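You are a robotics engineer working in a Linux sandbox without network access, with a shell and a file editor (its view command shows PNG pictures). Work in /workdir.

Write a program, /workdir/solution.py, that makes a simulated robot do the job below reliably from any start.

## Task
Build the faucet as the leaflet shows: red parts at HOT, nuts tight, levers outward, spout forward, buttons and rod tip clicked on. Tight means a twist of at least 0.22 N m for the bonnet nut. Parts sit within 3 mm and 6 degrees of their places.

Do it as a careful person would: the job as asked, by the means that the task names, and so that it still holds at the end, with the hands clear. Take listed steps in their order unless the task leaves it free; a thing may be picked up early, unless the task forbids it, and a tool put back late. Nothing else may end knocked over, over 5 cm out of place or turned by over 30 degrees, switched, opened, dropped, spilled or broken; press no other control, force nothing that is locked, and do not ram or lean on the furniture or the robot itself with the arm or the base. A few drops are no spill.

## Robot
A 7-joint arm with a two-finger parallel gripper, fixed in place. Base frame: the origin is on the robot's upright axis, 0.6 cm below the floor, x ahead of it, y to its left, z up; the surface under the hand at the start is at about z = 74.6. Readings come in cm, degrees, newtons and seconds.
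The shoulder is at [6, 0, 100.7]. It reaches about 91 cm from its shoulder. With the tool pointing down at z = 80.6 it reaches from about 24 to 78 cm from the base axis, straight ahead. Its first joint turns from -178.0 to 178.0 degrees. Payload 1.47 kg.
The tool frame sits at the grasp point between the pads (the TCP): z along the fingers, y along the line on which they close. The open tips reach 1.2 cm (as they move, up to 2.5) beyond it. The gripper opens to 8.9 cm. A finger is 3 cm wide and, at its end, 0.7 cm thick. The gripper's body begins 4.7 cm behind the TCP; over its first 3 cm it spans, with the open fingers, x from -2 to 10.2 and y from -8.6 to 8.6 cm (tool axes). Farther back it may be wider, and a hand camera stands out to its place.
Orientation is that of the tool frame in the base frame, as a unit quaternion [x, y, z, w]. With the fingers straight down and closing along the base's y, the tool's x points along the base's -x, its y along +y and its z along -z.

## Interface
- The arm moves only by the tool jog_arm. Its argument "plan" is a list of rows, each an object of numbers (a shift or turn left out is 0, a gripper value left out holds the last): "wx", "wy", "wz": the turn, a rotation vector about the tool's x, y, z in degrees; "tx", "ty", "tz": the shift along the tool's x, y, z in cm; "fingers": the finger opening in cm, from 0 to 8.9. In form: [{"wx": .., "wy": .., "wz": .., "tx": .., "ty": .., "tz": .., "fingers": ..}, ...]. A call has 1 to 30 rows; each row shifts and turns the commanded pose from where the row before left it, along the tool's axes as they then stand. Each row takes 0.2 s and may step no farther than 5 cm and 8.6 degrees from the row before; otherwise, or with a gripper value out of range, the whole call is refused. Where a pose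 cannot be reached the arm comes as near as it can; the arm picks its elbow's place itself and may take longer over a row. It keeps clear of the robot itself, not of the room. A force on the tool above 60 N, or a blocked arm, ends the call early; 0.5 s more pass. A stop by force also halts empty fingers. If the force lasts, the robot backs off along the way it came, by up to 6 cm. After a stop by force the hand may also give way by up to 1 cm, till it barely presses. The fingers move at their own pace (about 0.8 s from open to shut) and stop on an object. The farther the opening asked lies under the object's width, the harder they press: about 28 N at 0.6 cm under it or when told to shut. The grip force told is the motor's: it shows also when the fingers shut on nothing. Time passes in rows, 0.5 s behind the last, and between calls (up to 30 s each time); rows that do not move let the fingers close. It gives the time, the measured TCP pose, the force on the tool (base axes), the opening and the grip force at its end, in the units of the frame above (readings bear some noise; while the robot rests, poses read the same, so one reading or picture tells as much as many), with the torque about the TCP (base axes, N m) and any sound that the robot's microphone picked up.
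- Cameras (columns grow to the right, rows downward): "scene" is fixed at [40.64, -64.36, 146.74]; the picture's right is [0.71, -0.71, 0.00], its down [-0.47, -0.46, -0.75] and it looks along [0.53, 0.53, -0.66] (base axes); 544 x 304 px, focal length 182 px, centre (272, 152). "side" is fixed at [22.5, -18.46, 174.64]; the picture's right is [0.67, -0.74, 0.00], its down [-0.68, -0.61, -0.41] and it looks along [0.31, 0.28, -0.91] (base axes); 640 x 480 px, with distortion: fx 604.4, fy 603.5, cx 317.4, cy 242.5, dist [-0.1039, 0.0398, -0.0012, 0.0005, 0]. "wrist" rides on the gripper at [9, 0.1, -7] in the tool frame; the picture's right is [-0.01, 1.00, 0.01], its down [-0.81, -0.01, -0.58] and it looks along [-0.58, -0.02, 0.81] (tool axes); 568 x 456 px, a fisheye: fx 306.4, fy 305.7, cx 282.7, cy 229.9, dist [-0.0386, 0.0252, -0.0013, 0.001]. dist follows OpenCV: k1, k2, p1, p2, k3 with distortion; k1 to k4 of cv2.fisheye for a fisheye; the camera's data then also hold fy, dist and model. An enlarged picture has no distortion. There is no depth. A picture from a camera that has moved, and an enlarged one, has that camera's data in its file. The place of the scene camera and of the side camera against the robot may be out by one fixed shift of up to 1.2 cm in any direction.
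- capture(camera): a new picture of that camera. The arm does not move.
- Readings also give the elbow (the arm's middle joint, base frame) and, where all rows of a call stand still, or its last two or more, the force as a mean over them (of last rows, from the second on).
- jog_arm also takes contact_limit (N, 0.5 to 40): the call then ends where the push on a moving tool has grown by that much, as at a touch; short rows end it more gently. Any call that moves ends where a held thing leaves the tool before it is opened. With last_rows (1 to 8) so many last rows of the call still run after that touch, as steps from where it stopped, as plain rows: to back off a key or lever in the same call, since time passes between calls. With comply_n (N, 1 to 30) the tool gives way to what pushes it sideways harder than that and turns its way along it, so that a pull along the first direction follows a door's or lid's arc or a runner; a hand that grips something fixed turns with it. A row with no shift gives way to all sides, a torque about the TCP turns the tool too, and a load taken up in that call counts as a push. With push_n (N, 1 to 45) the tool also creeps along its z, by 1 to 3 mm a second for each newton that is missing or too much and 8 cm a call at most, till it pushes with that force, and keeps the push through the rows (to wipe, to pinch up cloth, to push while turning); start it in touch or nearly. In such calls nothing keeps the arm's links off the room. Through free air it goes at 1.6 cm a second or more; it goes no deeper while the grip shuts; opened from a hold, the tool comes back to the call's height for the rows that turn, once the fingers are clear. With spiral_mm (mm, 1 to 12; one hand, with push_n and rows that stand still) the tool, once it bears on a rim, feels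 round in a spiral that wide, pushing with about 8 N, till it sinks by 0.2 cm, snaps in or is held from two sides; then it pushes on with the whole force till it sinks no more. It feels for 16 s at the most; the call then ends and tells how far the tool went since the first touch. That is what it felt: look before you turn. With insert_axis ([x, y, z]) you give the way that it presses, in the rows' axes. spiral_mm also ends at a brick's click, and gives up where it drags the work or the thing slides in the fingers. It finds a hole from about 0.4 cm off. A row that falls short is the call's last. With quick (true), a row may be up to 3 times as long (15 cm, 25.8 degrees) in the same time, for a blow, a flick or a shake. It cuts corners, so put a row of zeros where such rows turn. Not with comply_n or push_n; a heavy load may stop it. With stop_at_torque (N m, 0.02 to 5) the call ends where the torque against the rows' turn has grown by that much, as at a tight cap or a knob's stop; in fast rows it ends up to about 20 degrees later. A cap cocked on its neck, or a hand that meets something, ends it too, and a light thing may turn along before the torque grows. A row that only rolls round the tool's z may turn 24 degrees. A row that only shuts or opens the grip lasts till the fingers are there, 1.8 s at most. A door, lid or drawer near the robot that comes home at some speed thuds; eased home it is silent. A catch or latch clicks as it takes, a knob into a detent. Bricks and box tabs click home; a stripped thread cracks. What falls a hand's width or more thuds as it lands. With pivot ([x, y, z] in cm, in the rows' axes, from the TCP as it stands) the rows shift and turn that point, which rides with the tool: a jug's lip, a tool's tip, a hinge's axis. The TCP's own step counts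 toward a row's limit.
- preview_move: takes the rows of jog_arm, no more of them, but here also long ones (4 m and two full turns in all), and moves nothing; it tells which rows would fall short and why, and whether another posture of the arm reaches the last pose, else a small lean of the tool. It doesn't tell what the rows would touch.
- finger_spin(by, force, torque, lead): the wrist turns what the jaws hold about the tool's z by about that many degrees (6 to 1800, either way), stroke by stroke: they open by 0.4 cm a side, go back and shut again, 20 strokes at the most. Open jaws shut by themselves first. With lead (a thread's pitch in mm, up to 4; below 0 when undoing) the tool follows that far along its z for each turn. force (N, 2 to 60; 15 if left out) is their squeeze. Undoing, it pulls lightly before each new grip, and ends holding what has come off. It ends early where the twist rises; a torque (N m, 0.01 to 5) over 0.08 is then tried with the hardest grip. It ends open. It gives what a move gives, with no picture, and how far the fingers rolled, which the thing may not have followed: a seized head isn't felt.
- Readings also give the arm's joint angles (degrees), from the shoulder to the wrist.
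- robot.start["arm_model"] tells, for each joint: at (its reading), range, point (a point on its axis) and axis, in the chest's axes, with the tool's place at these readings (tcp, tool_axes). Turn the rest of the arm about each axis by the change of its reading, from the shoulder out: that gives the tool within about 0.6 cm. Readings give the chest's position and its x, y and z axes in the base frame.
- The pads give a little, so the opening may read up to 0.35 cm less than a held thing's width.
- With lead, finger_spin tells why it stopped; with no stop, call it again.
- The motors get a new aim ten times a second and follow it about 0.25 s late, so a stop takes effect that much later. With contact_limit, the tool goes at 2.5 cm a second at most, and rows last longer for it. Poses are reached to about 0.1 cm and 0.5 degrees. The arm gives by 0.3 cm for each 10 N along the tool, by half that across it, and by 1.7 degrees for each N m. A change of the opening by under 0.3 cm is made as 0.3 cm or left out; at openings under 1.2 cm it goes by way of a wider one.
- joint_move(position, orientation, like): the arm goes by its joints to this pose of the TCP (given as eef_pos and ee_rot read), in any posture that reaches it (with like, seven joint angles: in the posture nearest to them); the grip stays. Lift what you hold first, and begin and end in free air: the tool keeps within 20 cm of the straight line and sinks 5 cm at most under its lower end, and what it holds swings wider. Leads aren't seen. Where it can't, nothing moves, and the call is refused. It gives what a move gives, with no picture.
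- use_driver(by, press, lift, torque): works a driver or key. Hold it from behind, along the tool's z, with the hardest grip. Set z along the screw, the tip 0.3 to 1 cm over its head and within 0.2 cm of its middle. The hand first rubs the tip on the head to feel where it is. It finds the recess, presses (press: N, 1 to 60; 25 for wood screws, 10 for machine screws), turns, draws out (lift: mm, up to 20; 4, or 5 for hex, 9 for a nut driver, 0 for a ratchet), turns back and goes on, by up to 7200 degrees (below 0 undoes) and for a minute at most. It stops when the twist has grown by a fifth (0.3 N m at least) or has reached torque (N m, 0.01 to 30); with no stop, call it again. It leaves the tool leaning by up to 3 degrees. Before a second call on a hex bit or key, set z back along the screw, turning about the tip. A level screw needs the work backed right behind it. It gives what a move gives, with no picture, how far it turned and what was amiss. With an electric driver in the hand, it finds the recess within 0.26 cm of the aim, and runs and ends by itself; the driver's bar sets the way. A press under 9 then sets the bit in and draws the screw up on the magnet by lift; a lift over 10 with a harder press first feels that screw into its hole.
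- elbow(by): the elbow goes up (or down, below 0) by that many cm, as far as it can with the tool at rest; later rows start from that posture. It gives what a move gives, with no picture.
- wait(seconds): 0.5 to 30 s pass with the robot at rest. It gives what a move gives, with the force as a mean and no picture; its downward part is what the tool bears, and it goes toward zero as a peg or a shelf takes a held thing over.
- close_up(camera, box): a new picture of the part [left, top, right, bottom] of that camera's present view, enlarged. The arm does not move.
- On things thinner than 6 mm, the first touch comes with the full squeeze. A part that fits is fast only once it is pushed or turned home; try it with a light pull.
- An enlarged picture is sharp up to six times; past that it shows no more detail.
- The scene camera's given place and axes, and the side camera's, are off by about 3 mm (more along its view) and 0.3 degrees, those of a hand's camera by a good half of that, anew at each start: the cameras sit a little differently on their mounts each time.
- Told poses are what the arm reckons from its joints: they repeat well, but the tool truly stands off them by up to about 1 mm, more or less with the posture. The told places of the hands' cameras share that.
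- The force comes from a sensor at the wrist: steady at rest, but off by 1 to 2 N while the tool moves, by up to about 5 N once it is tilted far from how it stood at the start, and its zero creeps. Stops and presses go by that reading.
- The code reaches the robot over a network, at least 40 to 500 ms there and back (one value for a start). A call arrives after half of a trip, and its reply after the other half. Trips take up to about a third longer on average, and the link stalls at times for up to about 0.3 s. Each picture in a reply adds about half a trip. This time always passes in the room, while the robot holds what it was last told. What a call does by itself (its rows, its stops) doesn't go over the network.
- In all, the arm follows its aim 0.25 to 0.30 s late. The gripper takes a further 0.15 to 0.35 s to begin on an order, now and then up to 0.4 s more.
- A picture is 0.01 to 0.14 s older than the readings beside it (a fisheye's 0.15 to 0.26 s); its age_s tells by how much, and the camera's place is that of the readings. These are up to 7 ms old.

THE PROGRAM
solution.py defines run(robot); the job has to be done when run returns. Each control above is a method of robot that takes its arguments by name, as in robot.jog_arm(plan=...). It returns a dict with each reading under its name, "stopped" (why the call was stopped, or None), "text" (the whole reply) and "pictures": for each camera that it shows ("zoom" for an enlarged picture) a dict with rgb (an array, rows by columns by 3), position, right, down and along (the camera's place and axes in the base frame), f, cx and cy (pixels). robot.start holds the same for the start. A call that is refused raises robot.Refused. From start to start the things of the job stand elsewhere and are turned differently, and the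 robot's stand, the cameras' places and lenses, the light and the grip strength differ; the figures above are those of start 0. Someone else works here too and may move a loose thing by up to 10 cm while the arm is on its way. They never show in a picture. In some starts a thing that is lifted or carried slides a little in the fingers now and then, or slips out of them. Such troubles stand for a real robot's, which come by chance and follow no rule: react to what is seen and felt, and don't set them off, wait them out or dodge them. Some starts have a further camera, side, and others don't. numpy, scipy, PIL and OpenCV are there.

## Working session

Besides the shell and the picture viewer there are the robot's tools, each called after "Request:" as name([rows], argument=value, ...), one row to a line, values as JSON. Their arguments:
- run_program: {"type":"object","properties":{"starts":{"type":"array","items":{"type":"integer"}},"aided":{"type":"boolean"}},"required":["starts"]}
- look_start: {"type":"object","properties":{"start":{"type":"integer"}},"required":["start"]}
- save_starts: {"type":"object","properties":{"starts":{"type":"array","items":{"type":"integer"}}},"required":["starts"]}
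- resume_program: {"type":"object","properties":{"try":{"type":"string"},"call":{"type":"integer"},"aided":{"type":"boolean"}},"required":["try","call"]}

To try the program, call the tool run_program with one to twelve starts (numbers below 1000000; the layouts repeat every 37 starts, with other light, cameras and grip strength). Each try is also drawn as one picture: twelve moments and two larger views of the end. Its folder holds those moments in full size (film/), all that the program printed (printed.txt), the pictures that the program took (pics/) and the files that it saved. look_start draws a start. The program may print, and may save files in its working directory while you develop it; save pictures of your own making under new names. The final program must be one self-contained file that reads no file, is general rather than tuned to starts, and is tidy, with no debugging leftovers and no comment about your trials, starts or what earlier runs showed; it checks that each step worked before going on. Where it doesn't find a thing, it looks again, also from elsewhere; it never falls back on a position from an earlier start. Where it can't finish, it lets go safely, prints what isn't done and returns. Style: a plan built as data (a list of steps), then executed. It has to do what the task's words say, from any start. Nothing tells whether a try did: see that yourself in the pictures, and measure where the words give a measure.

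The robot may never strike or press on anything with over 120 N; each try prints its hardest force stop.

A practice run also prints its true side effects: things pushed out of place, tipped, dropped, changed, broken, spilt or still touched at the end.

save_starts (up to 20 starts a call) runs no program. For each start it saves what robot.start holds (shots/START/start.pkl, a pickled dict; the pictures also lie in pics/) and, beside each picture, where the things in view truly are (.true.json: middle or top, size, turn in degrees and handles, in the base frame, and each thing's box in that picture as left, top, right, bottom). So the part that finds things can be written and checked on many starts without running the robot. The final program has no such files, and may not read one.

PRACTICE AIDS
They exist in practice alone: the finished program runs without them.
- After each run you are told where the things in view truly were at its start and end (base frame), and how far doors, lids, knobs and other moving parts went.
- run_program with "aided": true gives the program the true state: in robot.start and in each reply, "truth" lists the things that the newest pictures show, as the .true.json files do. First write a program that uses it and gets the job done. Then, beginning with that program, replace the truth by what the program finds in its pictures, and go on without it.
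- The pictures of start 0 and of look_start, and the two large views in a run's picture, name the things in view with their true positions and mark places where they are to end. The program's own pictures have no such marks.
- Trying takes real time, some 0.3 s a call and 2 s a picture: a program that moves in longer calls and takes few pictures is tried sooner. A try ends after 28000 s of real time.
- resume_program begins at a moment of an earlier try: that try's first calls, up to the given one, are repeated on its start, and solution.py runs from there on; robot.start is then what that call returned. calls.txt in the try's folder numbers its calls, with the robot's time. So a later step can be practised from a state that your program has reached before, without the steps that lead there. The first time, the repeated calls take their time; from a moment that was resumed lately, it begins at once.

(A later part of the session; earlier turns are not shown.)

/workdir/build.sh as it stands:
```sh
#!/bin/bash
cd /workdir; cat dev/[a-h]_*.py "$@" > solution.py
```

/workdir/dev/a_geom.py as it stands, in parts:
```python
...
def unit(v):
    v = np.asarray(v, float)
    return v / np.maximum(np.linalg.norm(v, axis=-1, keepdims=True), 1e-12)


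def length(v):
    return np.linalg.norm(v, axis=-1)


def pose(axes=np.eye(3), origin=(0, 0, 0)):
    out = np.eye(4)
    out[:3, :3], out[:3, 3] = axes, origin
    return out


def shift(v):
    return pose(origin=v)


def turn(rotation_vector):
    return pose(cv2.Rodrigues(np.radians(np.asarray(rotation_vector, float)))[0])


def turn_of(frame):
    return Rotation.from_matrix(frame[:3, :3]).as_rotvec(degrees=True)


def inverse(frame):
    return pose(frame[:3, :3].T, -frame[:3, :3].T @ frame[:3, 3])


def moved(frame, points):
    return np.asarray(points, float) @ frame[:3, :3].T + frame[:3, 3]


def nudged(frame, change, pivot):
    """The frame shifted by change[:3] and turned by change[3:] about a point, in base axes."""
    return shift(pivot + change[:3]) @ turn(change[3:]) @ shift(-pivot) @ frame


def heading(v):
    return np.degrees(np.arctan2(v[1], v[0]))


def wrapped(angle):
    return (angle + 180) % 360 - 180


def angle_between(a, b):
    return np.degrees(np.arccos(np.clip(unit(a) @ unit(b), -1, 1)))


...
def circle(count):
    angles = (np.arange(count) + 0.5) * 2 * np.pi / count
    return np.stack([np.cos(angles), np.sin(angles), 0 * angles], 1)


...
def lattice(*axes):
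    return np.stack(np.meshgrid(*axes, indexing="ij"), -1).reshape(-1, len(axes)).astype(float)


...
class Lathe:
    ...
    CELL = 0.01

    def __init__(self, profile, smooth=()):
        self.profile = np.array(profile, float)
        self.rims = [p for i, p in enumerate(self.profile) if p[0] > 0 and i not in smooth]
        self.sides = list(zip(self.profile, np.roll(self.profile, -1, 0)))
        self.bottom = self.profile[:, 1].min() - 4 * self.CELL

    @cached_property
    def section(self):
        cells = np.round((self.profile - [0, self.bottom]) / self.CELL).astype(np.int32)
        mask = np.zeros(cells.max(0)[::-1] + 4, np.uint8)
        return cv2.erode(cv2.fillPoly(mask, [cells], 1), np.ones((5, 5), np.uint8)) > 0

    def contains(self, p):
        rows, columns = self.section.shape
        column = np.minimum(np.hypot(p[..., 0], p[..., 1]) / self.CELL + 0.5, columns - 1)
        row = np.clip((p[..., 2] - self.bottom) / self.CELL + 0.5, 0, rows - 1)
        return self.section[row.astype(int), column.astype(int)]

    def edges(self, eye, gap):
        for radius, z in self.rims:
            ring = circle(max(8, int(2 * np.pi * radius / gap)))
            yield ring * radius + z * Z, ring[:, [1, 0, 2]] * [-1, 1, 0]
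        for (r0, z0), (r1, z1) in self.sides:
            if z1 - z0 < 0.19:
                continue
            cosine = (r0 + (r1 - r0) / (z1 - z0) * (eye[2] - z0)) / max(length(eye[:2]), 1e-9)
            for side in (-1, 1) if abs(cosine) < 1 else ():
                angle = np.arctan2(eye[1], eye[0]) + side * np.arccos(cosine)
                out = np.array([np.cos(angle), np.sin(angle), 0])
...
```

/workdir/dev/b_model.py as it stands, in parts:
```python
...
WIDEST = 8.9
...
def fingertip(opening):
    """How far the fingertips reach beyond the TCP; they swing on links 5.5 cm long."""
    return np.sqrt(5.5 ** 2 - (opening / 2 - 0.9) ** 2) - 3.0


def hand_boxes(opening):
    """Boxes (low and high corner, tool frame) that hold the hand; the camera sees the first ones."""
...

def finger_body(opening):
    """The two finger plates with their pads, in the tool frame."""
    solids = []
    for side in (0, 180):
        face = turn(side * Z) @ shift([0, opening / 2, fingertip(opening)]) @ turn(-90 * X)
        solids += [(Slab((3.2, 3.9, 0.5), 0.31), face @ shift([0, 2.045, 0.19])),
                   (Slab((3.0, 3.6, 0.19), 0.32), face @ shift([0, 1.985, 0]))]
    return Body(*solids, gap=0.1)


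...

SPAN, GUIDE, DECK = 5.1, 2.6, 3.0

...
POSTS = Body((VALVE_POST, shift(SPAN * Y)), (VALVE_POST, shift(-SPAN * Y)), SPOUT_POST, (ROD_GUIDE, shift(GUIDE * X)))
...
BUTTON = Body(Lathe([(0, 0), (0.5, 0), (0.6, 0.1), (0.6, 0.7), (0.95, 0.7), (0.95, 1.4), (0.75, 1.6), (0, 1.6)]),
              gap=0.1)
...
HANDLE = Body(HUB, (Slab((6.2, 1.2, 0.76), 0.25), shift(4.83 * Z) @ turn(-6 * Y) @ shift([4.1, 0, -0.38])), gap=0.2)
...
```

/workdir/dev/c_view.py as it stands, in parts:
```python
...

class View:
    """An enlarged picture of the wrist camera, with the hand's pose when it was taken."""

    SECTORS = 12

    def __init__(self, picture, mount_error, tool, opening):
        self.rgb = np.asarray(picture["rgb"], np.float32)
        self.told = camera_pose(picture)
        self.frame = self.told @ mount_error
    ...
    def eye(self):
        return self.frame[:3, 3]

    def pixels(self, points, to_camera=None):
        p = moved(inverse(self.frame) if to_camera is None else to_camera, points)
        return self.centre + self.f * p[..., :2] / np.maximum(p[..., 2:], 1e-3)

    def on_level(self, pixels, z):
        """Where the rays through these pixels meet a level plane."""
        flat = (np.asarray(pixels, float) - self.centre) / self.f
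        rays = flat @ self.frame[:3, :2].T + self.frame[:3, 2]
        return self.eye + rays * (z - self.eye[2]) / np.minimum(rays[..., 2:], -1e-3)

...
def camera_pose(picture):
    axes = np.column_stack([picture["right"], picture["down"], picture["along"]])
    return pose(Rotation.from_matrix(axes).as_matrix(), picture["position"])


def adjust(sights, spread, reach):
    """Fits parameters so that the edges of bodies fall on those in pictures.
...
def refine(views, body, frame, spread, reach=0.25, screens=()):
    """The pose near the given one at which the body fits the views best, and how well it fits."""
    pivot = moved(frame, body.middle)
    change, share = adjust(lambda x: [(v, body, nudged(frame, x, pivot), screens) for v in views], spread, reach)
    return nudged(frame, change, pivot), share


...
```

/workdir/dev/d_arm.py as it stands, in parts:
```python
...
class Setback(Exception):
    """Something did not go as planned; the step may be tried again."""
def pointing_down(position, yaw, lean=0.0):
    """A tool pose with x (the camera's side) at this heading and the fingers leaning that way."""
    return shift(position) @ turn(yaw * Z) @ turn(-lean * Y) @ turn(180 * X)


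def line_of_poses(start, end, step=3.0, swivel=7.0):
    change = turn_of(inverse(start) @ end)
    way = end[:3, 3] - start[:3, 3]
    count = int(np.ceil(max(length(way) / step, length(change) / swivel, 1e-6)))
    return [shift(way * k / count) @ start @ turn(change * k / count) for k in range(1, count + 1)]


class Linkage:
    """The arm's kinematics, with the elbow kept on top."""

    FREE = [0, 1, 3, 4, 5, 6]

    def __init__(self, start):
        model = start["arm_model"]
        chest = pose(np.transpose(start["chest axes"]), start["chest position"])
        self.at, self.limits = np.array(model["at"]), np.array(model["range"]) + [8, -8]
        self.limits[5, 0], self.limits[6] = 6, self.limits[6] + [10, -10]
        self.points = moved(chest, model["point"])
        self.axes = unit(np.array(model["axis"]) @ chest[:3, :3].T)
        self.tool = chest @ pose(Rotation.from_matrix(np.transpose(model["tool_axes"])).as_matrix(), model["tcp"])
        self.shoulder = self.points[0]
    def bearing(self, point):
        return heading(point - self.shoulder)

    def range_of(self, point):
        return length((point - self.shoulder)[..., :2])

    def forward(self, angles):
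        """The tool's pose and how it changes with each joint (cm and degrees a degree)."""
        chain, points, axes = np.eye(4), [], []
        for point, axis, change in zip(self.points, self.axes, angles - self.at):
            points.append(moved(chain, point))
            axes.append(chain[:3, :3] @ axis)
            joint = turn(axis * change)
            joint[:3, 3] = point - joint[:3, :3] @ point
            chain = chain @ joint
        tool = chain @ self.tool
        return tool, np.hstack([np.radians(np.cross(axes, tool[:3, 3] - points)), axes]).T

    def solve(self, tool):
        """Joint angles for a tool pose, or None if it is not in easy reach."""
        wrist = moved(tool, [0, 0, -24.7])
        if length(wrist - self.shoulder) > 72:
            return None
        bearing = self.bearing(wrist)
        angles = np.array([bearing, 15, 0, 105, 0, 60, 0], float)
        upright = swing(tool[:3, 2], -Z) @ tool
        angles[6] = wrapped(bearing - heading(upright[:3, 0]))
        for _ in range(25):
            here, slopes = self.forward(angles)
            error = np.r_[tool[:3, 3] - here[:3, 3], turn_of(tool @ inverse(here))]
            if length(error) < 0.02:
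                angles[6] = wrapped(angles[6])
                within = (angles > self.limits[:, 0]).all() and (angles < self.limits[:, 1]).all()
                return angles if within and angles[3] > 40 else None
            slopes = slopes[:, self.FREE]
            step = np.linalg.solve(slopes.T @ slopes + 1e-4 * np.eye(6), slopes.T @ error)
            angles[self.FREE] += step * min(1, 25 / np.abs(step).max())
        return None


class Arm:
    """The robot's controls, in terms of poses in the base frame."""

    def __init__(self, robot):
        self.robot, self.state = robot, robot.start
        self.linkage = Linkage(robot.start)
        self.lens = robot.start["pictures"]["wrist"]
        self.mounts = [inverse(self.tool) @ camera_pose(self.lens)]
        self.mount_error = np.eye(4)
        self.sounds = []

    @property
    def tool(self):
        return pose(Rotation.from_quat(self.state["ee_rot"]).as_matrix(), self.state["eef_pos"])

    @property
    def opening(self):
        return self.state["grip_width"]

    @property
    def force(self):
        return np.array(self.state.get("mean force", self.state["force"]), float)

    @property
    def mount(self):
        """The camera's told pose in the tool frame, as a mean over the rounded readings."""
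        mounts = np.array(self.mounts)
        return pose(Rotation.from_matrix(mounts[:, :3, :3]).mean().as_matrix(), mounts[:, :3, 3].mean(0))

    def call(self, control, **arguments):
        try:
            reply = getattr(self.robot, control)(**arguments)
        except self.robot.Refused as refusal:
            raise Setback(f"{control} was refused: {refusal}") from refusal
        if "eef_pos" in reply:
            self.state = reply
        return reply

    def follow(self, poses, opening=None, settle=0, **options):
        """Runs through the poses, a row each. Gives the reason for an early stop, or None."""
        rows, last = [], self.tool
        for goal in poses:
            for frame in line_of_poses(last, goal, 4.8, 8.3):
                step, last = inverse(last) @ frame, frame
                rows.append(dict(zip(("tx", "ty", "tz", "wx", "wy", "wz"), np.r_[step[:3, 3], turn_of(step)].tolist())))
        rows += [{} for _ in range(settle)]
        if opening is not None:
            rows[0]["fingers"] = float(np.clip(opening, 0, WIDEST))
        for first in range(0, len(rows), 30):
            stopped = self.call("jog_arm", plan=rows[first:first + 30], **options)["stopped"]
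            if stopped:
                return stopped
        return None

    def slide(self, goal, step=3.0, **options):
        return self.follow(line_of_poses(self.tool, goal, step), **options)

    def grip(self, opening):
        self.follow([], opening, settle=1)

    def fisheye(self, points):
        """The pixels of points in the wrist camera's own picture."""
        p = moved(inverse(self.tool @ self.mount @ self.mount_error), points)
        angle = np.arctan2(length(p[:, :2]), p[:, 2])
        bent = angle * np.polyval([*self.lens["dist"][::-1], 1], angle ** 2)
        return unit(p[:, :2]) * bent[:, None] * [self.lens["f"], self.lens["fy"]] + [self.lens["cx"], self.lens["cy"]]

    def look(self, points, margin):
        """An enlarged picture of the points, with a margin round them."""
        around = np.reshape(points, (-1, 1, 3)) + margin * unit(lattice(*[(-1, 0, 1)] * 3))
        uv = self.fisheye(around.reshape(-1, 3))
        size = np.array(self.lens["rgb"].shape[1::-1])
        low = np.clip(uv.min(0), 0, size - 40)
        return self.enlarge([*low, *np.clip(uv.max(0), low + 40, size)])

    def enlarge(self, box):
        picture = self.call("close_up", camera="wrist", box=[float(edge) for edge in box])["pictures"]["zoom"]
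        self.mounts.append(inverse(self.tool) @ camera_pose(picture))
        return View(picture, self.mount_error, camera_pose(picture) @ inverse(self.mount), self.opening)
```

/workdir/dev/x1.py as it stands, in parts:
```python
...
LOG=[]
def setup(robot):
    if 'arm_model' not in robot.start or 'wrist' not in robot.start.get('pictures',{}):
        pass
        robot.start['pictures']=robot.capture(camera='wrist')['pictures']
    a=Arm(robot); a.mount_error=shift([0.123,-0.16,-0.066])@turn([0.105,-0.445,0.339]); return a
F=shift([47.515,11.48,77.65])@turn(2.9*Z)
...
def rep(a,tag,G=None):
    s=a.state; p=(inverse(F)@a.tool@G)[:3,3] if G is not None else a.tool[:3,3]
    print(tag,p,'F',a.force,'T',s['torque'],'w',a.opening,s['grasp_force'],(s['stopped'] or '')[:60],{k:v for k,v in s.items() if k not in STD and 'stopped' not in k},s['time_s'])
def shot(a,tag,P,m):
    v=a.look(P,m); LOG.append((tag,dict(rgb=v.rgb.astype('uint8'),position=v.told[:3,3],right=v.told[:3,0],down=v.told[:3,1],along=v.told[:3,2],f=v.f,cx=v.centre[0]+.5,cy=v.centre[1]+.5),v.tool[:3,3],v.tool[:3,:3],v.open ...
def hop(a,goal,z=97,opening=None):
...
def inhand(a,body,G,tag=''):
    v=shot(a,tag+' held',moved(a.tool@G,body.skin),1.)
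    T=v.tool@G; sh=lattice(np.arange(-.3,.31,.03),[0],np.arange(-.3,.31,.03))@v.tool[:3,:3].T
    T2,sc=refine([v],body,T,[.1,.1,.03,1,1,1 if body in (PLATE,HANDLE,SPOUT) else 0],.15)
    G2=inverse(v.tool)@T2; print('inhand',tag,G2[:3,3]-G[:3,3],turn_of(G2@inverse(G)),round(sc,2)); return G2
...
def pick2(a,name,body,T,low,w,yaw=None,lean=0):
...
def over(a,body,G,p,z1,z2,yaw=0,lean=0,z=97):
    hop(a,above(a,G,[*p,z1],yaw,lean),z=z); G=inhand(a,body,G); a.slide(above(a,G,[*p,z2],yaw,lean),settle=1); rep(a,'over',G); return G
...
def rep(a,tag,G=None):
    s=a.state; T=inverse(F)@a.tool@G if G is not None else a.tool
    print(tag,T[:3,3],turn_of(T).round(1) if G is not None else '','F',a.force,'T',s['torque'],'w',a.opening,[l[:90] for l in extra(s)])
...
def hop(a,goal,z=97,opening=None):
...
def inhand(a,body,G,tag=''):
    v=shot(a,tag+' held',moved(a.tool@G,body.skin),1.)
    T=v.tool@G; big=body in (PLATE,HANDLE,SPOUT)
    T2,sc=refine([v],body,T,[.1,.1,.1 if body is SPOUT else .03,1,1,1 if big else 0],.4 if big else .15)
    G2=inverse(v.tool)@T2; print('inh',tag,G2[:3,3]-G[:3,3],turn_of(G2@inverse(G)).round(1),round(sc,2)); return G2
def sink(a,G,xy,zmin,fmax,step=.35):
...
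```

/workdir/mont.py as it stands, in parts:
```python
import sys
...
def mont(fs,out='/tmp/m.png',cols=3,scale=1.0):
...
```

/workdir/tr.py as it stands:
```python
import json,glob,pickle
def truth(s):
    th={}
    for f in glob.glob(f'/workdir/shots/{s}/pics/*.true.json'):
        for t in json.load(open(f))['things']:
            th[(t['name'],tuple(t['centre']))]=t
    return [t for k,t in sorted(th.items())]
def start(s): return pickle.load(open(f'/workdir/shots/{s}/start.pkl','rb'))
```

```bash
cd /workdir && cat > /tmp/e.py <<'E'
def run(robot):
  a=setup(robot); TZ=74.65
  try:
    for side,c,yaw in ((1,(57.3,25.5),98),(-1,(60.7,11.8),87)):
        T=shift([*c,TZ])@turn(yaw*Z)@shift(-2.5*X)
        P=F@shift([0,side*SPAN,1.8])@turn(side*90*Z)
        H=inverse(P)@pointing_down(moved(P,[0,0,3.]),2.9,20)@shift([0.3,0,1.-fingertip(4.3)])
        if side<0: H=inverse(P)@pointing_down(moved(P,[0,0,3.]),2.9-90,15)@shift([0.,0,1.-fingertip(4.3)])
        hop(a,shift(7*Z)@T@H,z=102,opening=5.8); v=shot(a,'handle',moved(T,HANDLE.skin),1); T,sc=refine([v],HANDLE,T,[.3,.3,0,0,0,4],.5); print(sc)
        a.slide(T@H,.5,contact_limit=6); a.grip(0); G=inverse(a.tool)@T; a.slide(shift(6*Z)@a.tool,1,settle=2); G=inhand(a,HANDLE,G)
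        hop(a,shift(6.3*Z)@P@inverse(G),z=102); G=inhand(a,HANDLE,G); a.slide(shift(2.5*Z)@P@inverse(G),.5,contact_limit=5); rep(a,'down',G)
        sink(a,G,[0,side*SPAN],1,24); shot(a,'handle on',moved(P,HANDLE.skin),3)
        P=a.tool@G
        for ang in (5,10,0):
            a.slide(P@turn(ang*Z)@inverse(G),.3,settle=3); print('twist',a.force,a.state['torque'])
        a.grip(4.9); a.slide(shift(7*Z)@a.tool,.5,contact_limit=5); rep(a,'up')
    for side,c,n in ((1,(49.5,35.7),'hot'),(-1,(34.2,-5.5),'cold')):
        a.slide(shift((102-a.tool[2,3])*Z)@a.tool); hop(a,pointing_down([*c,102],0))
        G=pick2(a,n+' index button',BUTTON,shift([*c,TZ]),.85,1.9); G=over(a,BUTTON,G,[0,side*SPAN],10,8.5,yaw=90*side,z=102)
        sink(a,G,[0,side*SPAN],7,20); a.grip(2.6); a.slide(shift(2*Z)@a.tool); a.grip(0)
        G=shift(fingertip(0)*Z)@turn(180*X)@shift(-1.8*Z+.2*Z); a.slide(shift(-.8*Z)@a.tool); sink(a,G,[0,side*SPAN],6.5,48)
        a.slide(shift(3*Z)@a.tool); a.grip(5); shot(a,'button on',moved(F,[0,side*SPAN,7]),4)
  finally: pickle.dump(LOG,open('log.pkl','wb'))
E
./build.sh dev/x1.py /tmp/e.py; tail -1 runs/014_start0/calls.txt;  python3 mont.py 3 1 $(ls runs/014_start0/pics/*zoom.png | tail -6)
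```

```text
319 629.2 s jog_arm
```

View /tmp/m.png

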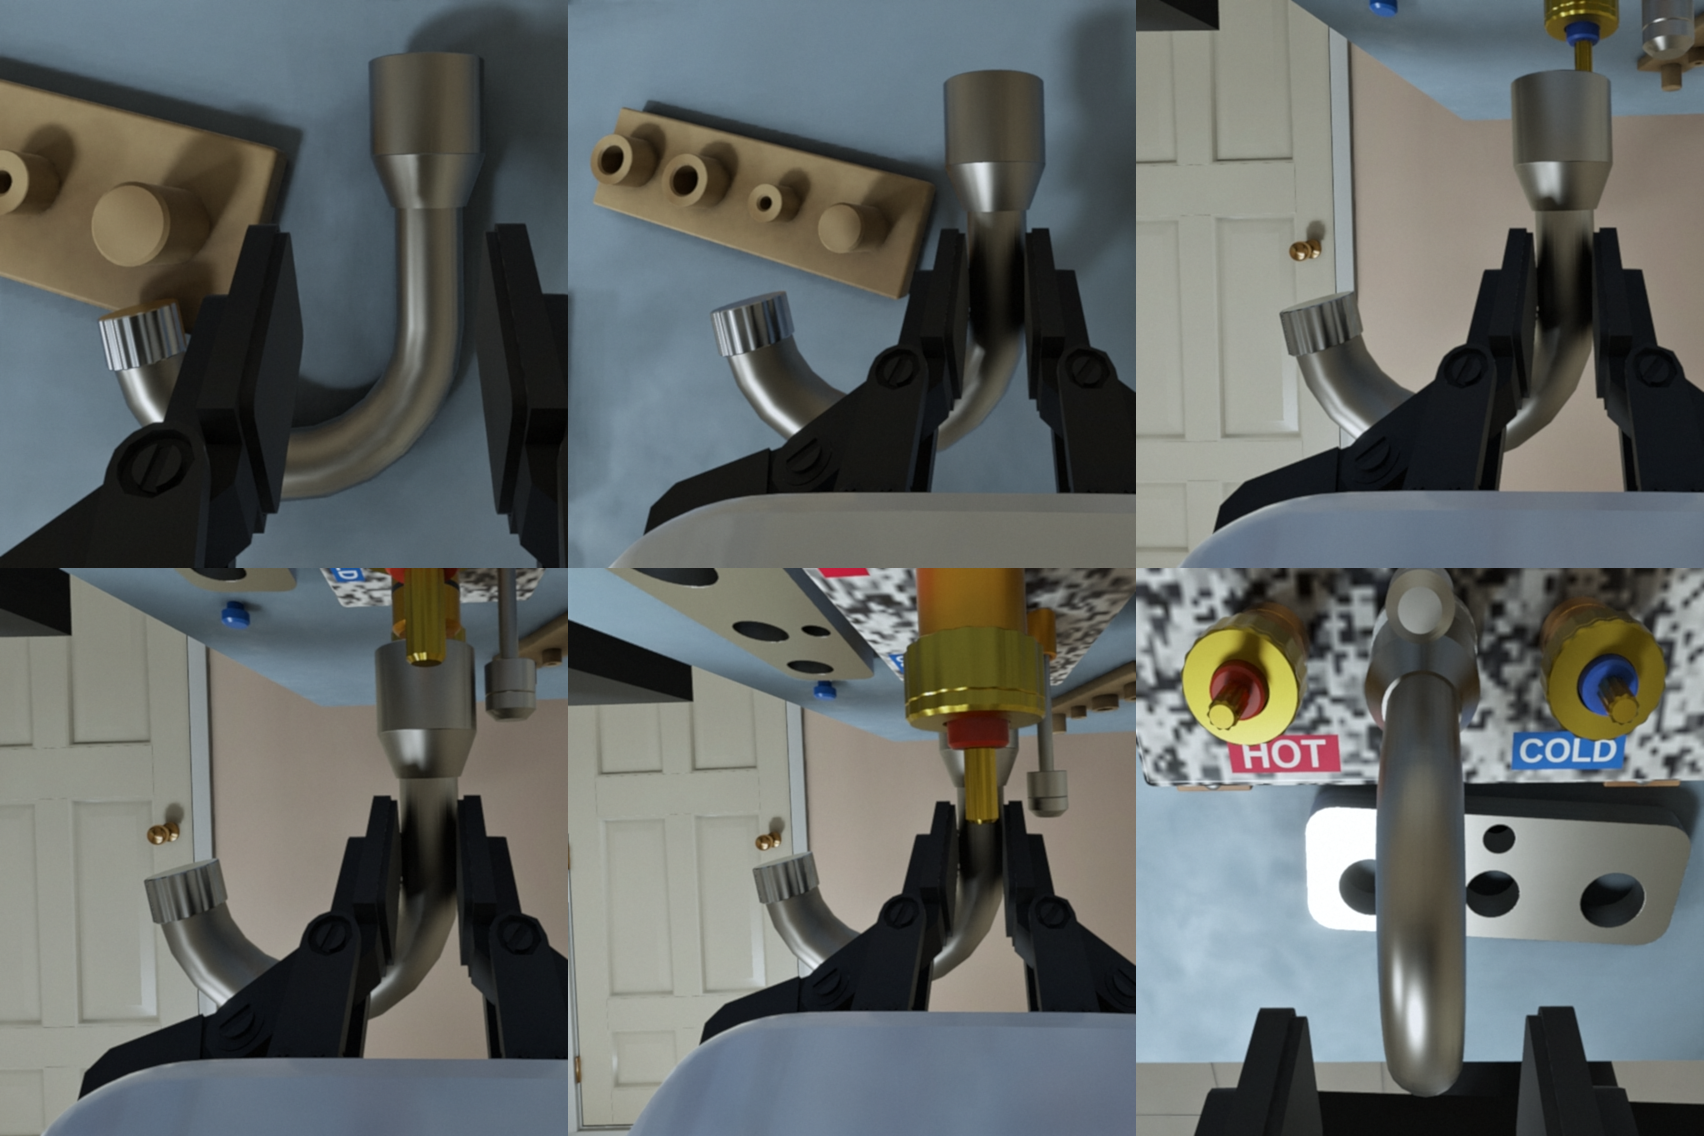

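```bash
cd /workdir && sed -i 's/2.9-90,15)/2.9-90,-15)/; s/moved(P,\[0,0,3.\]),2.9,20)@shift(\[0.3/moved(P,[0,0,3.]),2.9+90,-15)@shift([0./' /tmp/e.py && ./build.sh dev/x1.py /tmp/e.py
```

```text
(no output)
```

Request:
resume_program(try="014_start0", call=319, aided=true)

```text
start 0: the program ran to its end; ended at 873 s after 171 calls; force stops 0; side effects: none; picture: runs/015_start0/film.png
truly, at the start (base frame, cm): cover plate middle [38.0, 8.5, 75.5], turned -82.0 degrees; valve seat middle [29.9, 18.7, 75.3], turned -37.0 degrees; hot cartridge middle [49.2, -2.5, 77.0], turned -77.0 degrees; faucet handle middle [60.7, 11.8, 77.8], turned 87.0 degrees; valve seat middle [42.2, 38.9, 75.3], turned -45.0 degrees; cold cartridge middle [30.3, -1.2, 77.0], turned 158.0 degrees; faucet handle middle [57.3, 25.5, 77.8], turned 98.0 degrees; spout ring middle [53.3, 40.6, 75.1], turned -180.0 degrees; spout middle [58.0, -23.7, 76.4], turned 55.0 degrees; lift rod middle [60.3, -13.9, 79.4], turned -73.0 degrees; bonnet nut middle [55.0, -11.7, 75.4], turned 31.0 degrees; hot index button middle [49.5, 35.7, 75.4], turned -88.0 degrees; bonnet nut middle [46.2, -15.9, 75.4], turned 176.0 degrees; cold index button middle [34.2, -5.5, 75.4], turned -28.0 degrees; lift rod tip middle [41.9, -7.5, 75.5], turned -19.0 degrees
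truly, at the end (base frame, cm): cover plate middle [37.9, 8.2, 75.5], turned -91.0 degrees; faucet handle middle [47.7, 3.3, 83.8], turned -86.0 degrees; cold cartridge middle [47.8, 6.4, 82.6], turned 163.0 degrees; faucet handle middle [47.1, 19.1, 82.6], turned 94.0 degrees; spout ring middle [47.6, 11.5, 78.1], turned 147.0 degrees; spout middle [43.5, 11.2, 86.3], turned -87.0 degrees; lift rod middle [50.2, 11.6, 81.2], turned -53.0 degrees; bonnet nut middle [47.8, 6.4, 81.8], turned 163.0 degrees; hot index button middle [47.3, 16.7, 86.0], turned -33.0 degrees; cold index button middle [47.3, 5.2, 87.5], turned -97.0 degrees; lift rod tip middle [50.2, 11.6, 84.7], turned -6.0 degrees; parts block middle [61.6, -12.6, 76.5], turned -105.0 degrees; leaflet middle [83.2, 13.6, 86.9], turned -86.0 degrees
hop 2 78 3.3 3; 0.5828147202926528
inh  [-0.01 -0.05 -0.08] [ 0.3 -1.   0.9] 0.59
hop 2 31 2.4 2; inh  [ 0.02  0.01 -0.01] [-0.1 -0.   0. ] 0.6
down [0.07 5.14 4.28] F [ 0.3 -0.1  0.3] 4.29
3.94:-0 3.62:0 3.27:-0 2.85:0 2.53:-0 2.21:-0 2.00:3 2.00:10 2.00:17 2.00:24 1.91:29
sunk [0.09 5.15 1.91] F [-5.7 -3.9 28.6] 4.29
twist [5.46 3.3  0.54] [0.08, -0.04, 0.01]
twist [ 6.81  1.96 -0.12] [0.09, -0.03, 0.03]
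twist [5.29 1.34 0.76] [0.02, -0.04, 0.01]
up [46.98 16.64 90.89] F [0.1 0.  0.6] 4.92
hop 2 26 2.5 1; 0.6468029758903928
inh  [ 0.03  0.16 -0.06] [-0.4 -0.4 -0.9] 0.55
hop 2 150 4.8 0; inh  [ 0.02 -0.01 -0.01] [0.2 0.1 0.2] 0.52
down [ 0.03 -5.11  4.19] F [0.  0.3 0.4] 4.29
3.90:0 3.57:0 3.23:0 2.93:1 2.59:0 2.31:1 1.95:1 1.93:8 1.93:14 1.93:21 1.90:27
sunk [ 0.09 -5.08  1.9 ] F [-4.1  1.4 27.5] 4.29
twist [11.34  0.84 -0.4 ] [-0.08, -0.07, -0.03]
twist [10.54  0.85  1.45] [-0.1, 0.09, -0.03]
twist [10.1   1.18  1.14] [-0.06, 0.03, -0.02]
up [47.27  5.96 90.56] F [0.  0.3 0.9] 4.92
hop 2 43 3.7 0; hop 1 39 1.7 4; inh hot index button [ 0.05 -0.    0.02] [-0. -0.  0.] 0.77
hop 2 71 3.2 1; inh  [-0.   -0.01  0.01] [ 0.1  0.1 -0. ] 0.7
over [0.02 5.09 8.48] F [-0.1  0.2  0.9] 1.89
8.16:1 7.85:1 7.68:5 7.67:10 7.66:16 7.64:21
sunk [0.1  5.14 7.64] F [-4.  -1.4 20.9] 1.89
7.89:1 7.65:2 7.62:7 7.59:12 7.58:18 7.57:23 7.48:27snap 7.47:31 7.47:35 7.46:41 7.44:45 7.44:49
sunk [0.16 5.13 7.44] F [ 2.2 -1.9 49.2] 0.0
hop 2 59 3.0 0; hop 1 10 1.2 0; inh cold index button [-0.02  0.01 -0.01] [-0.3 -0.3 -0. ] 0.71
hop 2 95 3.7 0; inh  [ 0.    0.   -0.01] [-0.1  0.1 -0. ] 0.66
over [ 0.61 -5.02  9.98] F [-0.6  0.3 26.1] 1.89
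10.03:28
sunk [ 0.41 -5.1  10.03] F [ 4.8  0.1 28.3] 1.89
10.18:1 9.84:1 9.51:1 9.33:4 9.30:8 9.19:12 9.16:17 9.15:22 9.17:26 9.12:32snap 9.12:37 9.11:41 9.10:45 9.11:51
sunk [ 0.15 -5.17  9.11] F [ 0.4 -4.3 51.1] 0.0
```

```bash
cd /workdir
python3 - <<'E'
s=open('dev/d_arm.py').read()
a=s.index("class Arm:")
b=s.index("    def fisheye(")
s=s[:a]+'''class Arm:
    """The robot's controls, in terms of poses in the base frame."""

    def __init__(self, robot):
        self.robot, self.state = robot, robot.start
        self.linkage = Linkage(robot.start)
        self.lens = robot.start["pictures"]["wrist"]
        self.mounts = [inverse(self.tool) @ camera_pose(self.lens)]
        self.mount_error = np.eye(4)
        self.aim = self.tool
        self.heard = ""

    @property
    def tool(self):
        return pose(Rotation.from_quat(self.state["ee_rot"]).as_matrix(), self.state["eef_pos"])

    @property
    def joints(self):
        return np.array(self.state["joint angles"], float)

    @property
    def opening(self):
        return self.state["grip_width"]

    @property
    def force(self):
        return np.array(self.state.get("mean force", self.state["force"]), float)

    @property
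    def mount(self):
        """The camera's told pose in the tool frame, as a mean over the rounded readings."""
        mounts = np.array(self.mounts)
        return pose(Rotation.from_matrix(mounts[:, :3, :3]).mean().as_matrix(), mounts[:, :3, 3].mean(0))

    def call(self, control, aim=None, **arguments):
        """Calls a control that is to leave the tool commanded to the aim. Gives the reply."""
        try:
            reply = getattr(self.robot, control)(**arguments)
        except self.robot.Refused as refusal:
            raise Setback(f"{control} was refused: {refusal}") from refusal
        self.state = reply
        self.heard += str(reply.get("heard", ""))
        self.aim = self.tool if aim is None or reply["stopped"] else aim
        return reply

    def slide(self, goal, step=3.0, opening=None, settle=0, **options):
        """Moves the tool along a straight line. Gives the reason for an early stop, or None."""
        poses = [self.aim, *line_of_poses(self.aim, goal, step), *[goal] * settle]
        changes = [inverse(before) @ after for before, after in zip(poses, poses[1:])]
        rows = [dict(zip(("tx", "ty", "tz", "wx", "wy", "wz"), np.r_[c[:3, 3], turn_of(c)].tolist())) for c in changes]
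        if opening is not None:
            rows[0]["fingers"] = float(np.clip(opening, 0, WIDEST))
        for first in range(0, len(rows), 30):
            plan = rows[first:first + 30]
            stopped = self.call("jog_arm", poses[first + len(plan)], plan=plan, **options)["stopped"]
            if stopped:
                return stopped
        return None

    def move(self, goal, **options):
        """A slide that nothing should stop."""
        stopped = self.slide(goal, **options)
        if stopped:
            raise Setback(f"the arm was stopped ({stopped})")

    def feel(self, goal, limit=5.0, **options):
        """A slow slide that ends at a touch."""
        return self.slide(goal, 0.5, contact_limit=limit, **options)

    def grip(self, opening):
        self.call("jog_arm", self.aim, plan=[{"fingers": float(np.clip(opening, 0, WIDEST))}])

    def rest(self):
        """Stands still for a moment. Gives the force on the tool."""
        self.call("jog_arm", self.aim, plan=[{}, {}])
        return self.force

    def travel(self, goal, lack, opening=None):
        """Goes up, across by the joints, and down; lack(tool) tells by how much a pose is too low."""
        linkage, extra = self.linkage, 0.0
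        for _ in range(6):
            start, end = (linkage.raised(tool, lack(tool) + extra) for tool in (self.aim, goal))
            first, last = linkage.solve(start), linkage.solve(end)
            if last is None:
                raise Setback("the arm can't get there")
            way = np.linspace(self.joints if first is None else first, last, 16)
            worst = max(lack(linkage.forward(angles)[0]) for angles in way)
            if worst < 1.0 or first is None:
                break
            extra += worst
        self.move(start, opening=opening)
        legs = int(np.abs((last - self.joints) * [1, 2, 1, 2, 1, 1, 0.4]).max() / 45) + 1
        for angles in np.linspace(self.joints, last, legs + 1)[1:]:
            self.swing_to(angles)
        self.move(goal, settle=1)

    def swing_to(self, angles):
        tool = self.linkage.forward(angles)[0]
        try:
            stopped = self.call("joint_move", tool, position=tool[:3, 3].tolist(), like=angles.tolist(),
                                orientation=Rotation.from_matrix(tool[:3, :3]).as_quat().tolist())["stopped"]
        except Setback:
            stopped = self.slide(tool)
        if stopped:
            raise Setback(f"the arm was stopped ({stopped})")

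'''+s[b:]
s=s.replace('''        picture = self.call("close_up", camera="wrist", box=[float(edge) for edge in box])["pictures"]["zoom"]''','''        picture = self.call("close_up", self.aim, camera="wrist", box=[float(edge) for edge in box])["pictures"]["zoom"]''')
s=s.replace('''    def forward(self, angles):''','''    def raised(self, tool, rise):
        """The pose lifted by so much, and drawn in as far as the arm's reach demands."""
        wrist = moved(tool, self.WRIST) + rise * Z - self.shoulder
        beyond = length(wrist[:2]) - np.sqrt(max((self.REACH - 0.5) ** 2 - wrist[2] ** 2, 0))
        return shift(rise * Z - np.clip(beyond, 0, rise) * unit(wrist * [1, 1, 0])) @ tool

    def forward(self, angles):''')
s=s.replace("    FREE = [0, 1, 3, 4, 5, 6]\n","    FREE = [0, 1, 3, 4, 5, 6]\n    WRIST, REACH = -24.7 * Z, 70.5\n")
s=s.replace("wrist = moved(tool, [0, 0, -24.7])\n        if length(wrist - self.shoulder) > 72:","wrist = moved(tool, self.WRIST)\n        if length(wrist - self.shoulder) > self.REACH:")
open('dev/d_arm.py','w').write(s)
E
cat > /tmp/t.py <<'E'
from dv import *
from tr import *
s=start(0); L=Linkage(s); print(L.shoulder,L.limits.T)
for r in (24,26,28,30,66,68,69,70,70.4): print(r,L.solve(pointing_down(L.shoulder*[1,1,0]+[r,0,77],0)))
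for k in [0,2,3,4,5,6,7,8,9,10,11]:
    s=start(k); print(k,s['eef_pos'],s['joint angles'],[ (t['centre'],t['yaw']) for t in truth(k) if t['name']=='leaflet'],len(truth(k)))
mont([start(k)['pictures']['wrist']['rgb'] for k in [2,3,4,5,6,7,8,9,10,11,39,40]],cols=4,scale=.7)
E
./py /tmp/t.py
```

```text
[  6.      0.002 100.7  ] [[-167. -108. -167.    5. -167.    6. -157.]
 [ 167.  110.  167.  173.  167.  170.  157.]]
24 None
26 [  0.004 -13.581   0.    171.271  -0.015  22.305   0.029]
28 [  0.002  -9.595   0.    167.425  -0.015  22.164   0.028]
30 [  0.001  -5.962   0.    163.561  -0.015  22.395   0.026]
66 [-0.006 50.662  0.    74.765 -0.006 54.567  0.008]
68 [-0.006 55.579  0.    65.869 -0.005 58.546  0.007]
69 [-0.006 58.411  0.    60.717 -0.005 60.865  0.007]
70 [-0.006 61.66   0.    54.787 -0.005 63.547  0.006]
70.4 [-0.006 63.125  0.    52.105 -0.005 64.763  0.006]
0 [39.05, 34.06, 108.71] [45.7, -0.7, 0.1, 98.0, 0.0, 82.7, -134.2] [] 15
2 [39.6, 35.84, 109.38] [45.5, 2.7, 1.4, 92.9, 0.0, 84.3, -133.2] [] 16
3 [41.8, -14.15, 107.57] [-35.9, -18.6, 12.0, 117.4, 3.8, 80.9, 154.9] [] 16
4 [14.69, 33.54, 103.25] [76.2, -25.8, -0.6, 130.9, -0.2, 75.0, -104.3] [] 15
5 [37.57, 11.16, 104.43] [70.3, -38.2, -37.8, 129.7, -22.4, 82.7, -138.1] [] 16
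6 [15.96, 50.76, 107.46] [78.7, 7.7, 0.2, 90.0, -0.1, 82.3, -101.1] [] 15
7 [20.61, 35.21, 108.87] [68.4, -18.6, -0.7, 115.8, -0.3, 82.9, -112.2] [] 15
8 [30.47, 43.18, 106.39] [59.7, 3.4, 0.8, 97.1, -0.1, 79.6, -119.6] [] 15
9 [27.07, 29.88, 108.27] [54.0, -21.8, 0.6, 119.4, 0.2, 82.4, -125.4] [] 15
10 [45.3, 23.35, 100.85] [30.8, -3.8, 0.0, 114.4, 0.0, 69.4, -149.2] [] 15
11 [37.67, 10.55, 110.3] [68.3, -35.8, -34.2, 119.7, -19.2, 91.1, -141.0] [] 15
```

View /tmp/m.png

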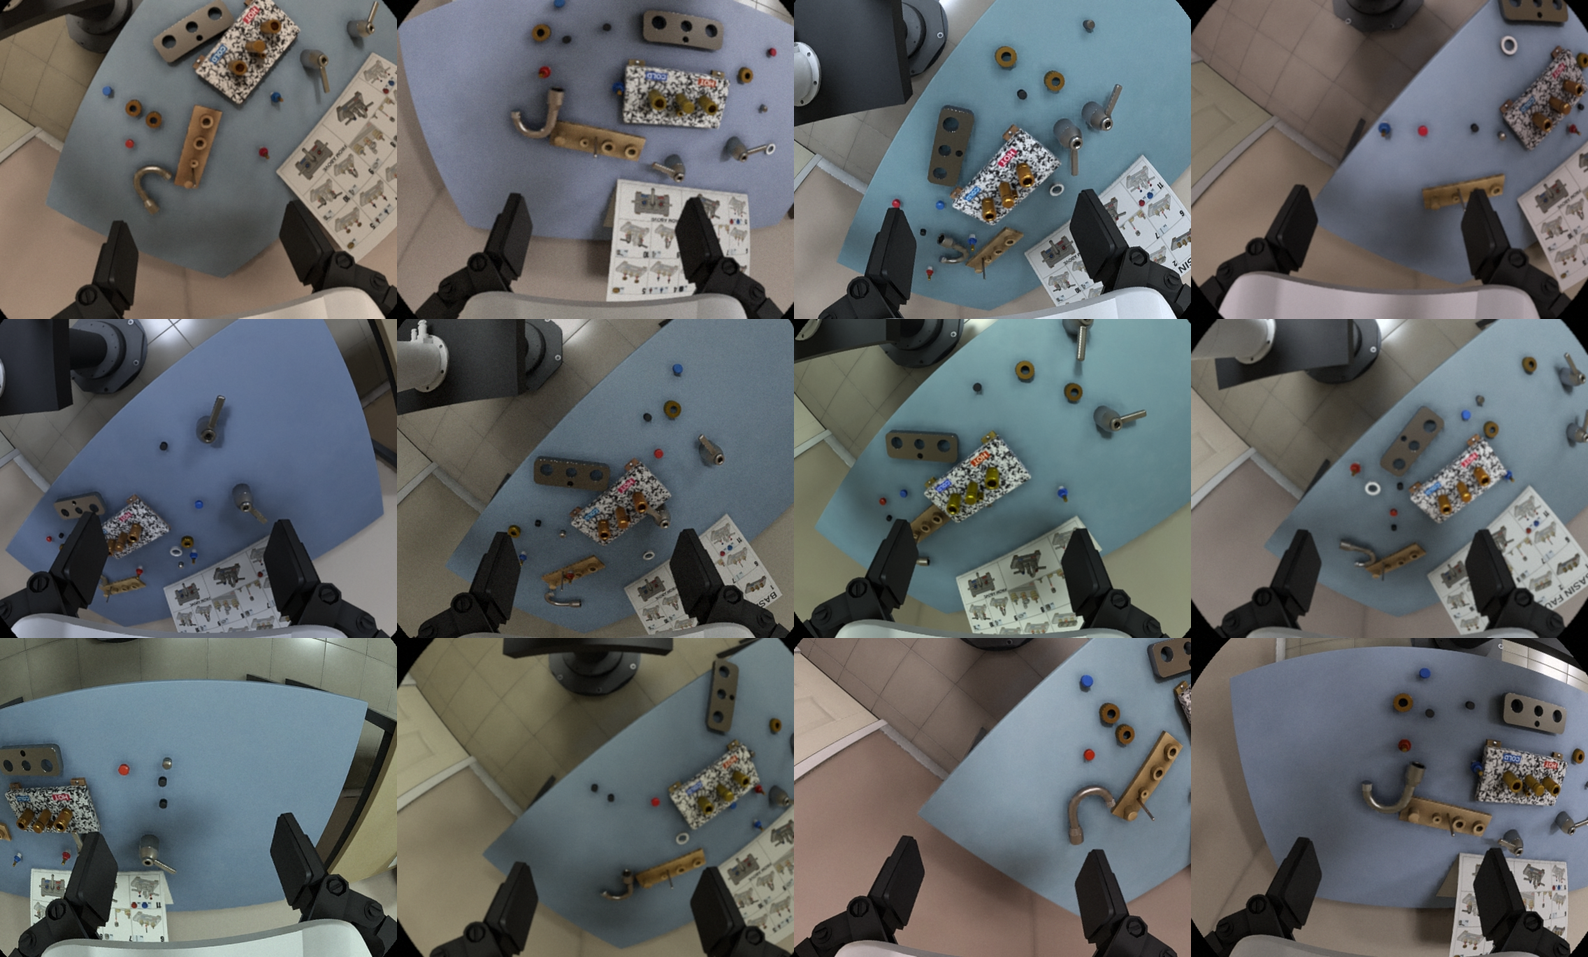

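```bash
cd /workdir && python3 - <<'E'
s=open('dev/c_view.py').read()
s=s.replace('''    @cached_property
    def gradients(self):''','''    @cached_property
    def tints(self):
        """For each of the job's strong colours, a map (0 to 1) of where it is."""
        hue, saturation, value = cv2.split(cv2.cvtColor(self.smooth / 255, cv2.COLOR_RGB2HSV))
        strong = ramp(saturation, 0.35, 0.65) * ramp(value, 0.06, 0.14)
        return {name: strong * ramp(np.abs(wrapped(hue - middle)), 32, 17) for name, middle in HUES.items()}

    def sample(self, image, points):
        """The values of a map of this picture at points in space; 0 outside of it."""
        uv = np.rint(self.pixels(points)).astype(int)
        inside = np.clip(uv, 0, self.size - 1)
        return (image[inside[..., 1], inside[..., 0]].T * (inside == uv).all(-1).T).T

    @cached_property
    def gradients(self):''')
s=s.replace('''class View:''','''HUES = {"red": 355, "blue": 215, "brass": 42}


class View:''')
open('dev/c_view.py','w').write(s)
s=open('dev/a_geom.py').read()
s=s.replace('''def angle_between(''','''def ramp(value, none, full):
    return np.clip((value - none) / (full - none), 0, 1)


def angle_between(''')
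open('dev/a_geom.py','w').write(s)
s=open('dev/b_model.py').read()
s=s.replace('''def finger_body(''','''def box_corners(boxes):
    return np.vstack([lattice(*box.T) for box in boxes])


def finger_body(''')
s=s.replace("SPAN, GUIDE, DECK = 5.1, 2.6, 3.0","SPAN, GUIDE, LABEL, DECK = 5.1, 2.6, -3.8, 3.0")
open('dev/b_model.py','w').write(s)
s=open('dev/d_arm.py').read()
s=s.replace('''    def fisheye(self, points):''','''    def viewpoint(self, spot, distance, swivel=0.0, slants=(0, -10, 10, -20, 20, 30, -30, 40)):
        """A pose in reach from which the camera looks down on the spot, as little aslant as it can."""
        target = moved(self.mount, [0, 0, 0]) + distance * moved(turn(-self.SIGHT * Y), Z)
        for yaw in self.linkage.bearing(spot) + swivel * np.array([1, 0.5, 0]):
            for slant in slants:
                tool = pointing_down(spot, yaw, self.SIGHT + slant) @ shift(-target)
                if self.linkage.range_of(tool[:3, 3]) > 25 and self.linkage.solve(tool) is not None:
                    return tool
        raise Setback("the camera can't be brought there")

    def fisheye(self, points):''')
s=s.replace('''    """The robot's controls, in terms of poses in the base frame."""
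''','''    """The robot's controls, in terms of poses in the base frame."""

    SIGHT = 17
''')
s=s.replace("WRIST, REACH = -24.7 * Z, 70.5","WRIST, REACH = -24.7 * Z, 71.0")
open('dev/d_arm.py','w').write(s)
E
cat > dev/e_find.py <<'E'
# ---------------------------------------------------------------- finding the faucet

TABLE_ABOUT = 74.0


def faucet_marks(hot):
    """Points of the faucet's frame that show a strong colour, if HOT is on this side."""
    label = lattice(np.linspace(-0.55, 0.55, 3), np.linspace(-1.8, 1.8, 6), [0]) + LABEL * X
    rim = circle(8) * 1.05 + 4.2 * Z
    return [("red", label + hot * SPAN * Y), ("blue", label - hot * SPAN * Y),
            ("brass", rim + SPAN * Y), ("brass", rim - SPAN * Y), ("brass", circle(8) * 0.8 + 5.2 * Z)]


def match_marks(views, hot, frames, shifts):
    """The best score of the faucet's colours over all shifts of the frames, the side and the pose."""
    best = (0.0, hot, frames[0])
    for frame in frames:
        seen = [np.mean([v.sample(v.tints[colour], moved(frame, points) + shifts[:, None]).mean(1) for v in views], 0)
                for colour, points in faucet_marks(hot)]
        scores = np.prod(seen, 0) ** (1 / len(seen))
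        if scores.max() > best[0]:
            best = (scores.max(), hot, shift(shifts[scores.argmax()]) @ frame)
    return best


def spot_faucet(view):
    """The faucet's score, HOT side and rough pose from one wide view."""
    rows, columns = np.nonzero(view.tints["red"][::3, ::3] > 0.3)
    reds = view.on_level(3 * np.column_stack([np.r_[columns, 0], np.r_[rows, 0]]), TABLE_ABOUT + DECK)
    reds = reds[::len(reds) // 1500 + 1]
    guesses = [match_marks([view], hot, [turn(yaw * Z) @ shift([-LABEL, -hot * SPAN, 0]) for yaw in range(0, 360, 4)],
                           reds) for hot in (1, -1)]
    return max(guesses, key=lambda guess: guess[0])


def calibrate(post_views, finger_views, faucet):
    """Fits the faucet's pose together with the error of the camera's told place on the hand."""
    def changed(x):
        return shift(x[:3]) @ turn(x[3:6]), nudged(faucet, x[6:], faucet[:3, 3])

    def sights(x):
        error, frame = changed(x)
        wanted = [(v, POSTS, frame) for v in post_views] + [(v, f, v.tool) for v, f in zip(finger_views, fingers)]
        return [(v, body, v.frame @ inverse(v.frame @ error) @ at, ()) for v, body, at in wanted]

    fingers = [finger_body(v.opening) for v in finger_views]
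    x, share = adjust(sights, [0.2] * 3 + [0.3] * 3 + [0.3, 0.3, 0.5, 0, 0, 2], 0.45)
    return (*changed(x), share)


E
cat > dev/x2.py <<'E'
import pickle,time
np.set_printoptions(precision=2,suppress=True,linewidth=170)
LOG=[]; TAG=['']
_enl=Arm.enlarge
def _enlarge(self,box):
    v=_enl(self,box)
    LOG.append((TAG[0],dict(rgb=v.rgb.astype('uint8'),position=v.told[:3,3],right=v.told[:3,0],down=v.told[:3,1],along=v.told[:3,2],f=v.f,cx=v.centre[0]+.5,cy=v.centre[1]+.5),v.tool[:3,3],v.tool[:3,:3],v.opening,None)); return v
Arm.enlarge=_enlarge
E
cat > /tmp/e.py <<'E'
def run(robot):
  a=Arm(robot); info={}
  def above(level): return lambda tool: max(0,level-moved(tool,box_corners(hand_boxes(4)))[:,2].min())
  try:
    b0=a.linkage.bearing(a.tool[:3,3]); TAG[0]='search'
    for d in (0,-40,40,-80,80):
        spot=a.linkage.shoulder*[1,1,0]+moved(turn((b0+d)*Z),[44,0,TABLE_ABOUT])
        a.travel(a.viewpoint(spot,42),above(100),WIDEST); v=a.look(spot,27); sc,hot,F=spot_faucet(v); print('spot',d,round(sc,2),hot,F[:3,3],heading(F[:3,0]))
        if sc>.3: break
    TAG[0]='posts'; vs=[]
    for sw in (-110,0,110):
        a.travel(a.viewpoint(F[:3,3],25,sw,(-17,-10,0)),above(88),WIDEST); a.rest(); vs.append(a.look(moved(F,POSTS.skin),3))
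    TAG[0]='fingers'; fs=[]
    for w in (6,2.5):
        a.grip(w); a.rest(); fs.append(a.look(moved(a.tool,finger_body(w).skin),.6))
    for step,dy in ((.4,2),(.15,1)):
        t=np.arange(-4,5)*step
        sc,hot,F=match_marks(vs,hot,[F@turn(y*dy*Z) for y in range(-3,4)],lattice(t,t,1.5*t))
    print('marks',round(sc,2),F[:3,3],heading(F[:3,0]))
    for k in range(2):
        e,F,sh=calibrate(vs,fs,F); a.mount_error=a.mount_error@e
        for v in vs+fs: v.frame=v.told@a.mount_error
    print('cal',round(sh,2),F[:3,3],heading(F[:3,0]),a.mount_error[:3,3],turn_of(a.mount_error))
    info.update(F=F,fix=a.mount_error,hot=hot); TAG[0]='survey'
    for i,y in enumerate((-40,-20,0,20,40)):
        for x in (-15,2,19)[::1 if i%2 else -1]:
            spot=moved(F,[x,y,-DECK]); a.travel(a.viewpoint(spot,40),above(F[2,3]+24),WIDEST); a.rest(); a.look(spot,19)
  finally: pickle.dump(LOG,open('log.pkl','wb')); pickle.dump(info,open('info.pkl','wb'))
E
./build.sh dev/x2.py /tmp/e.py
```

```text
(no output)
```

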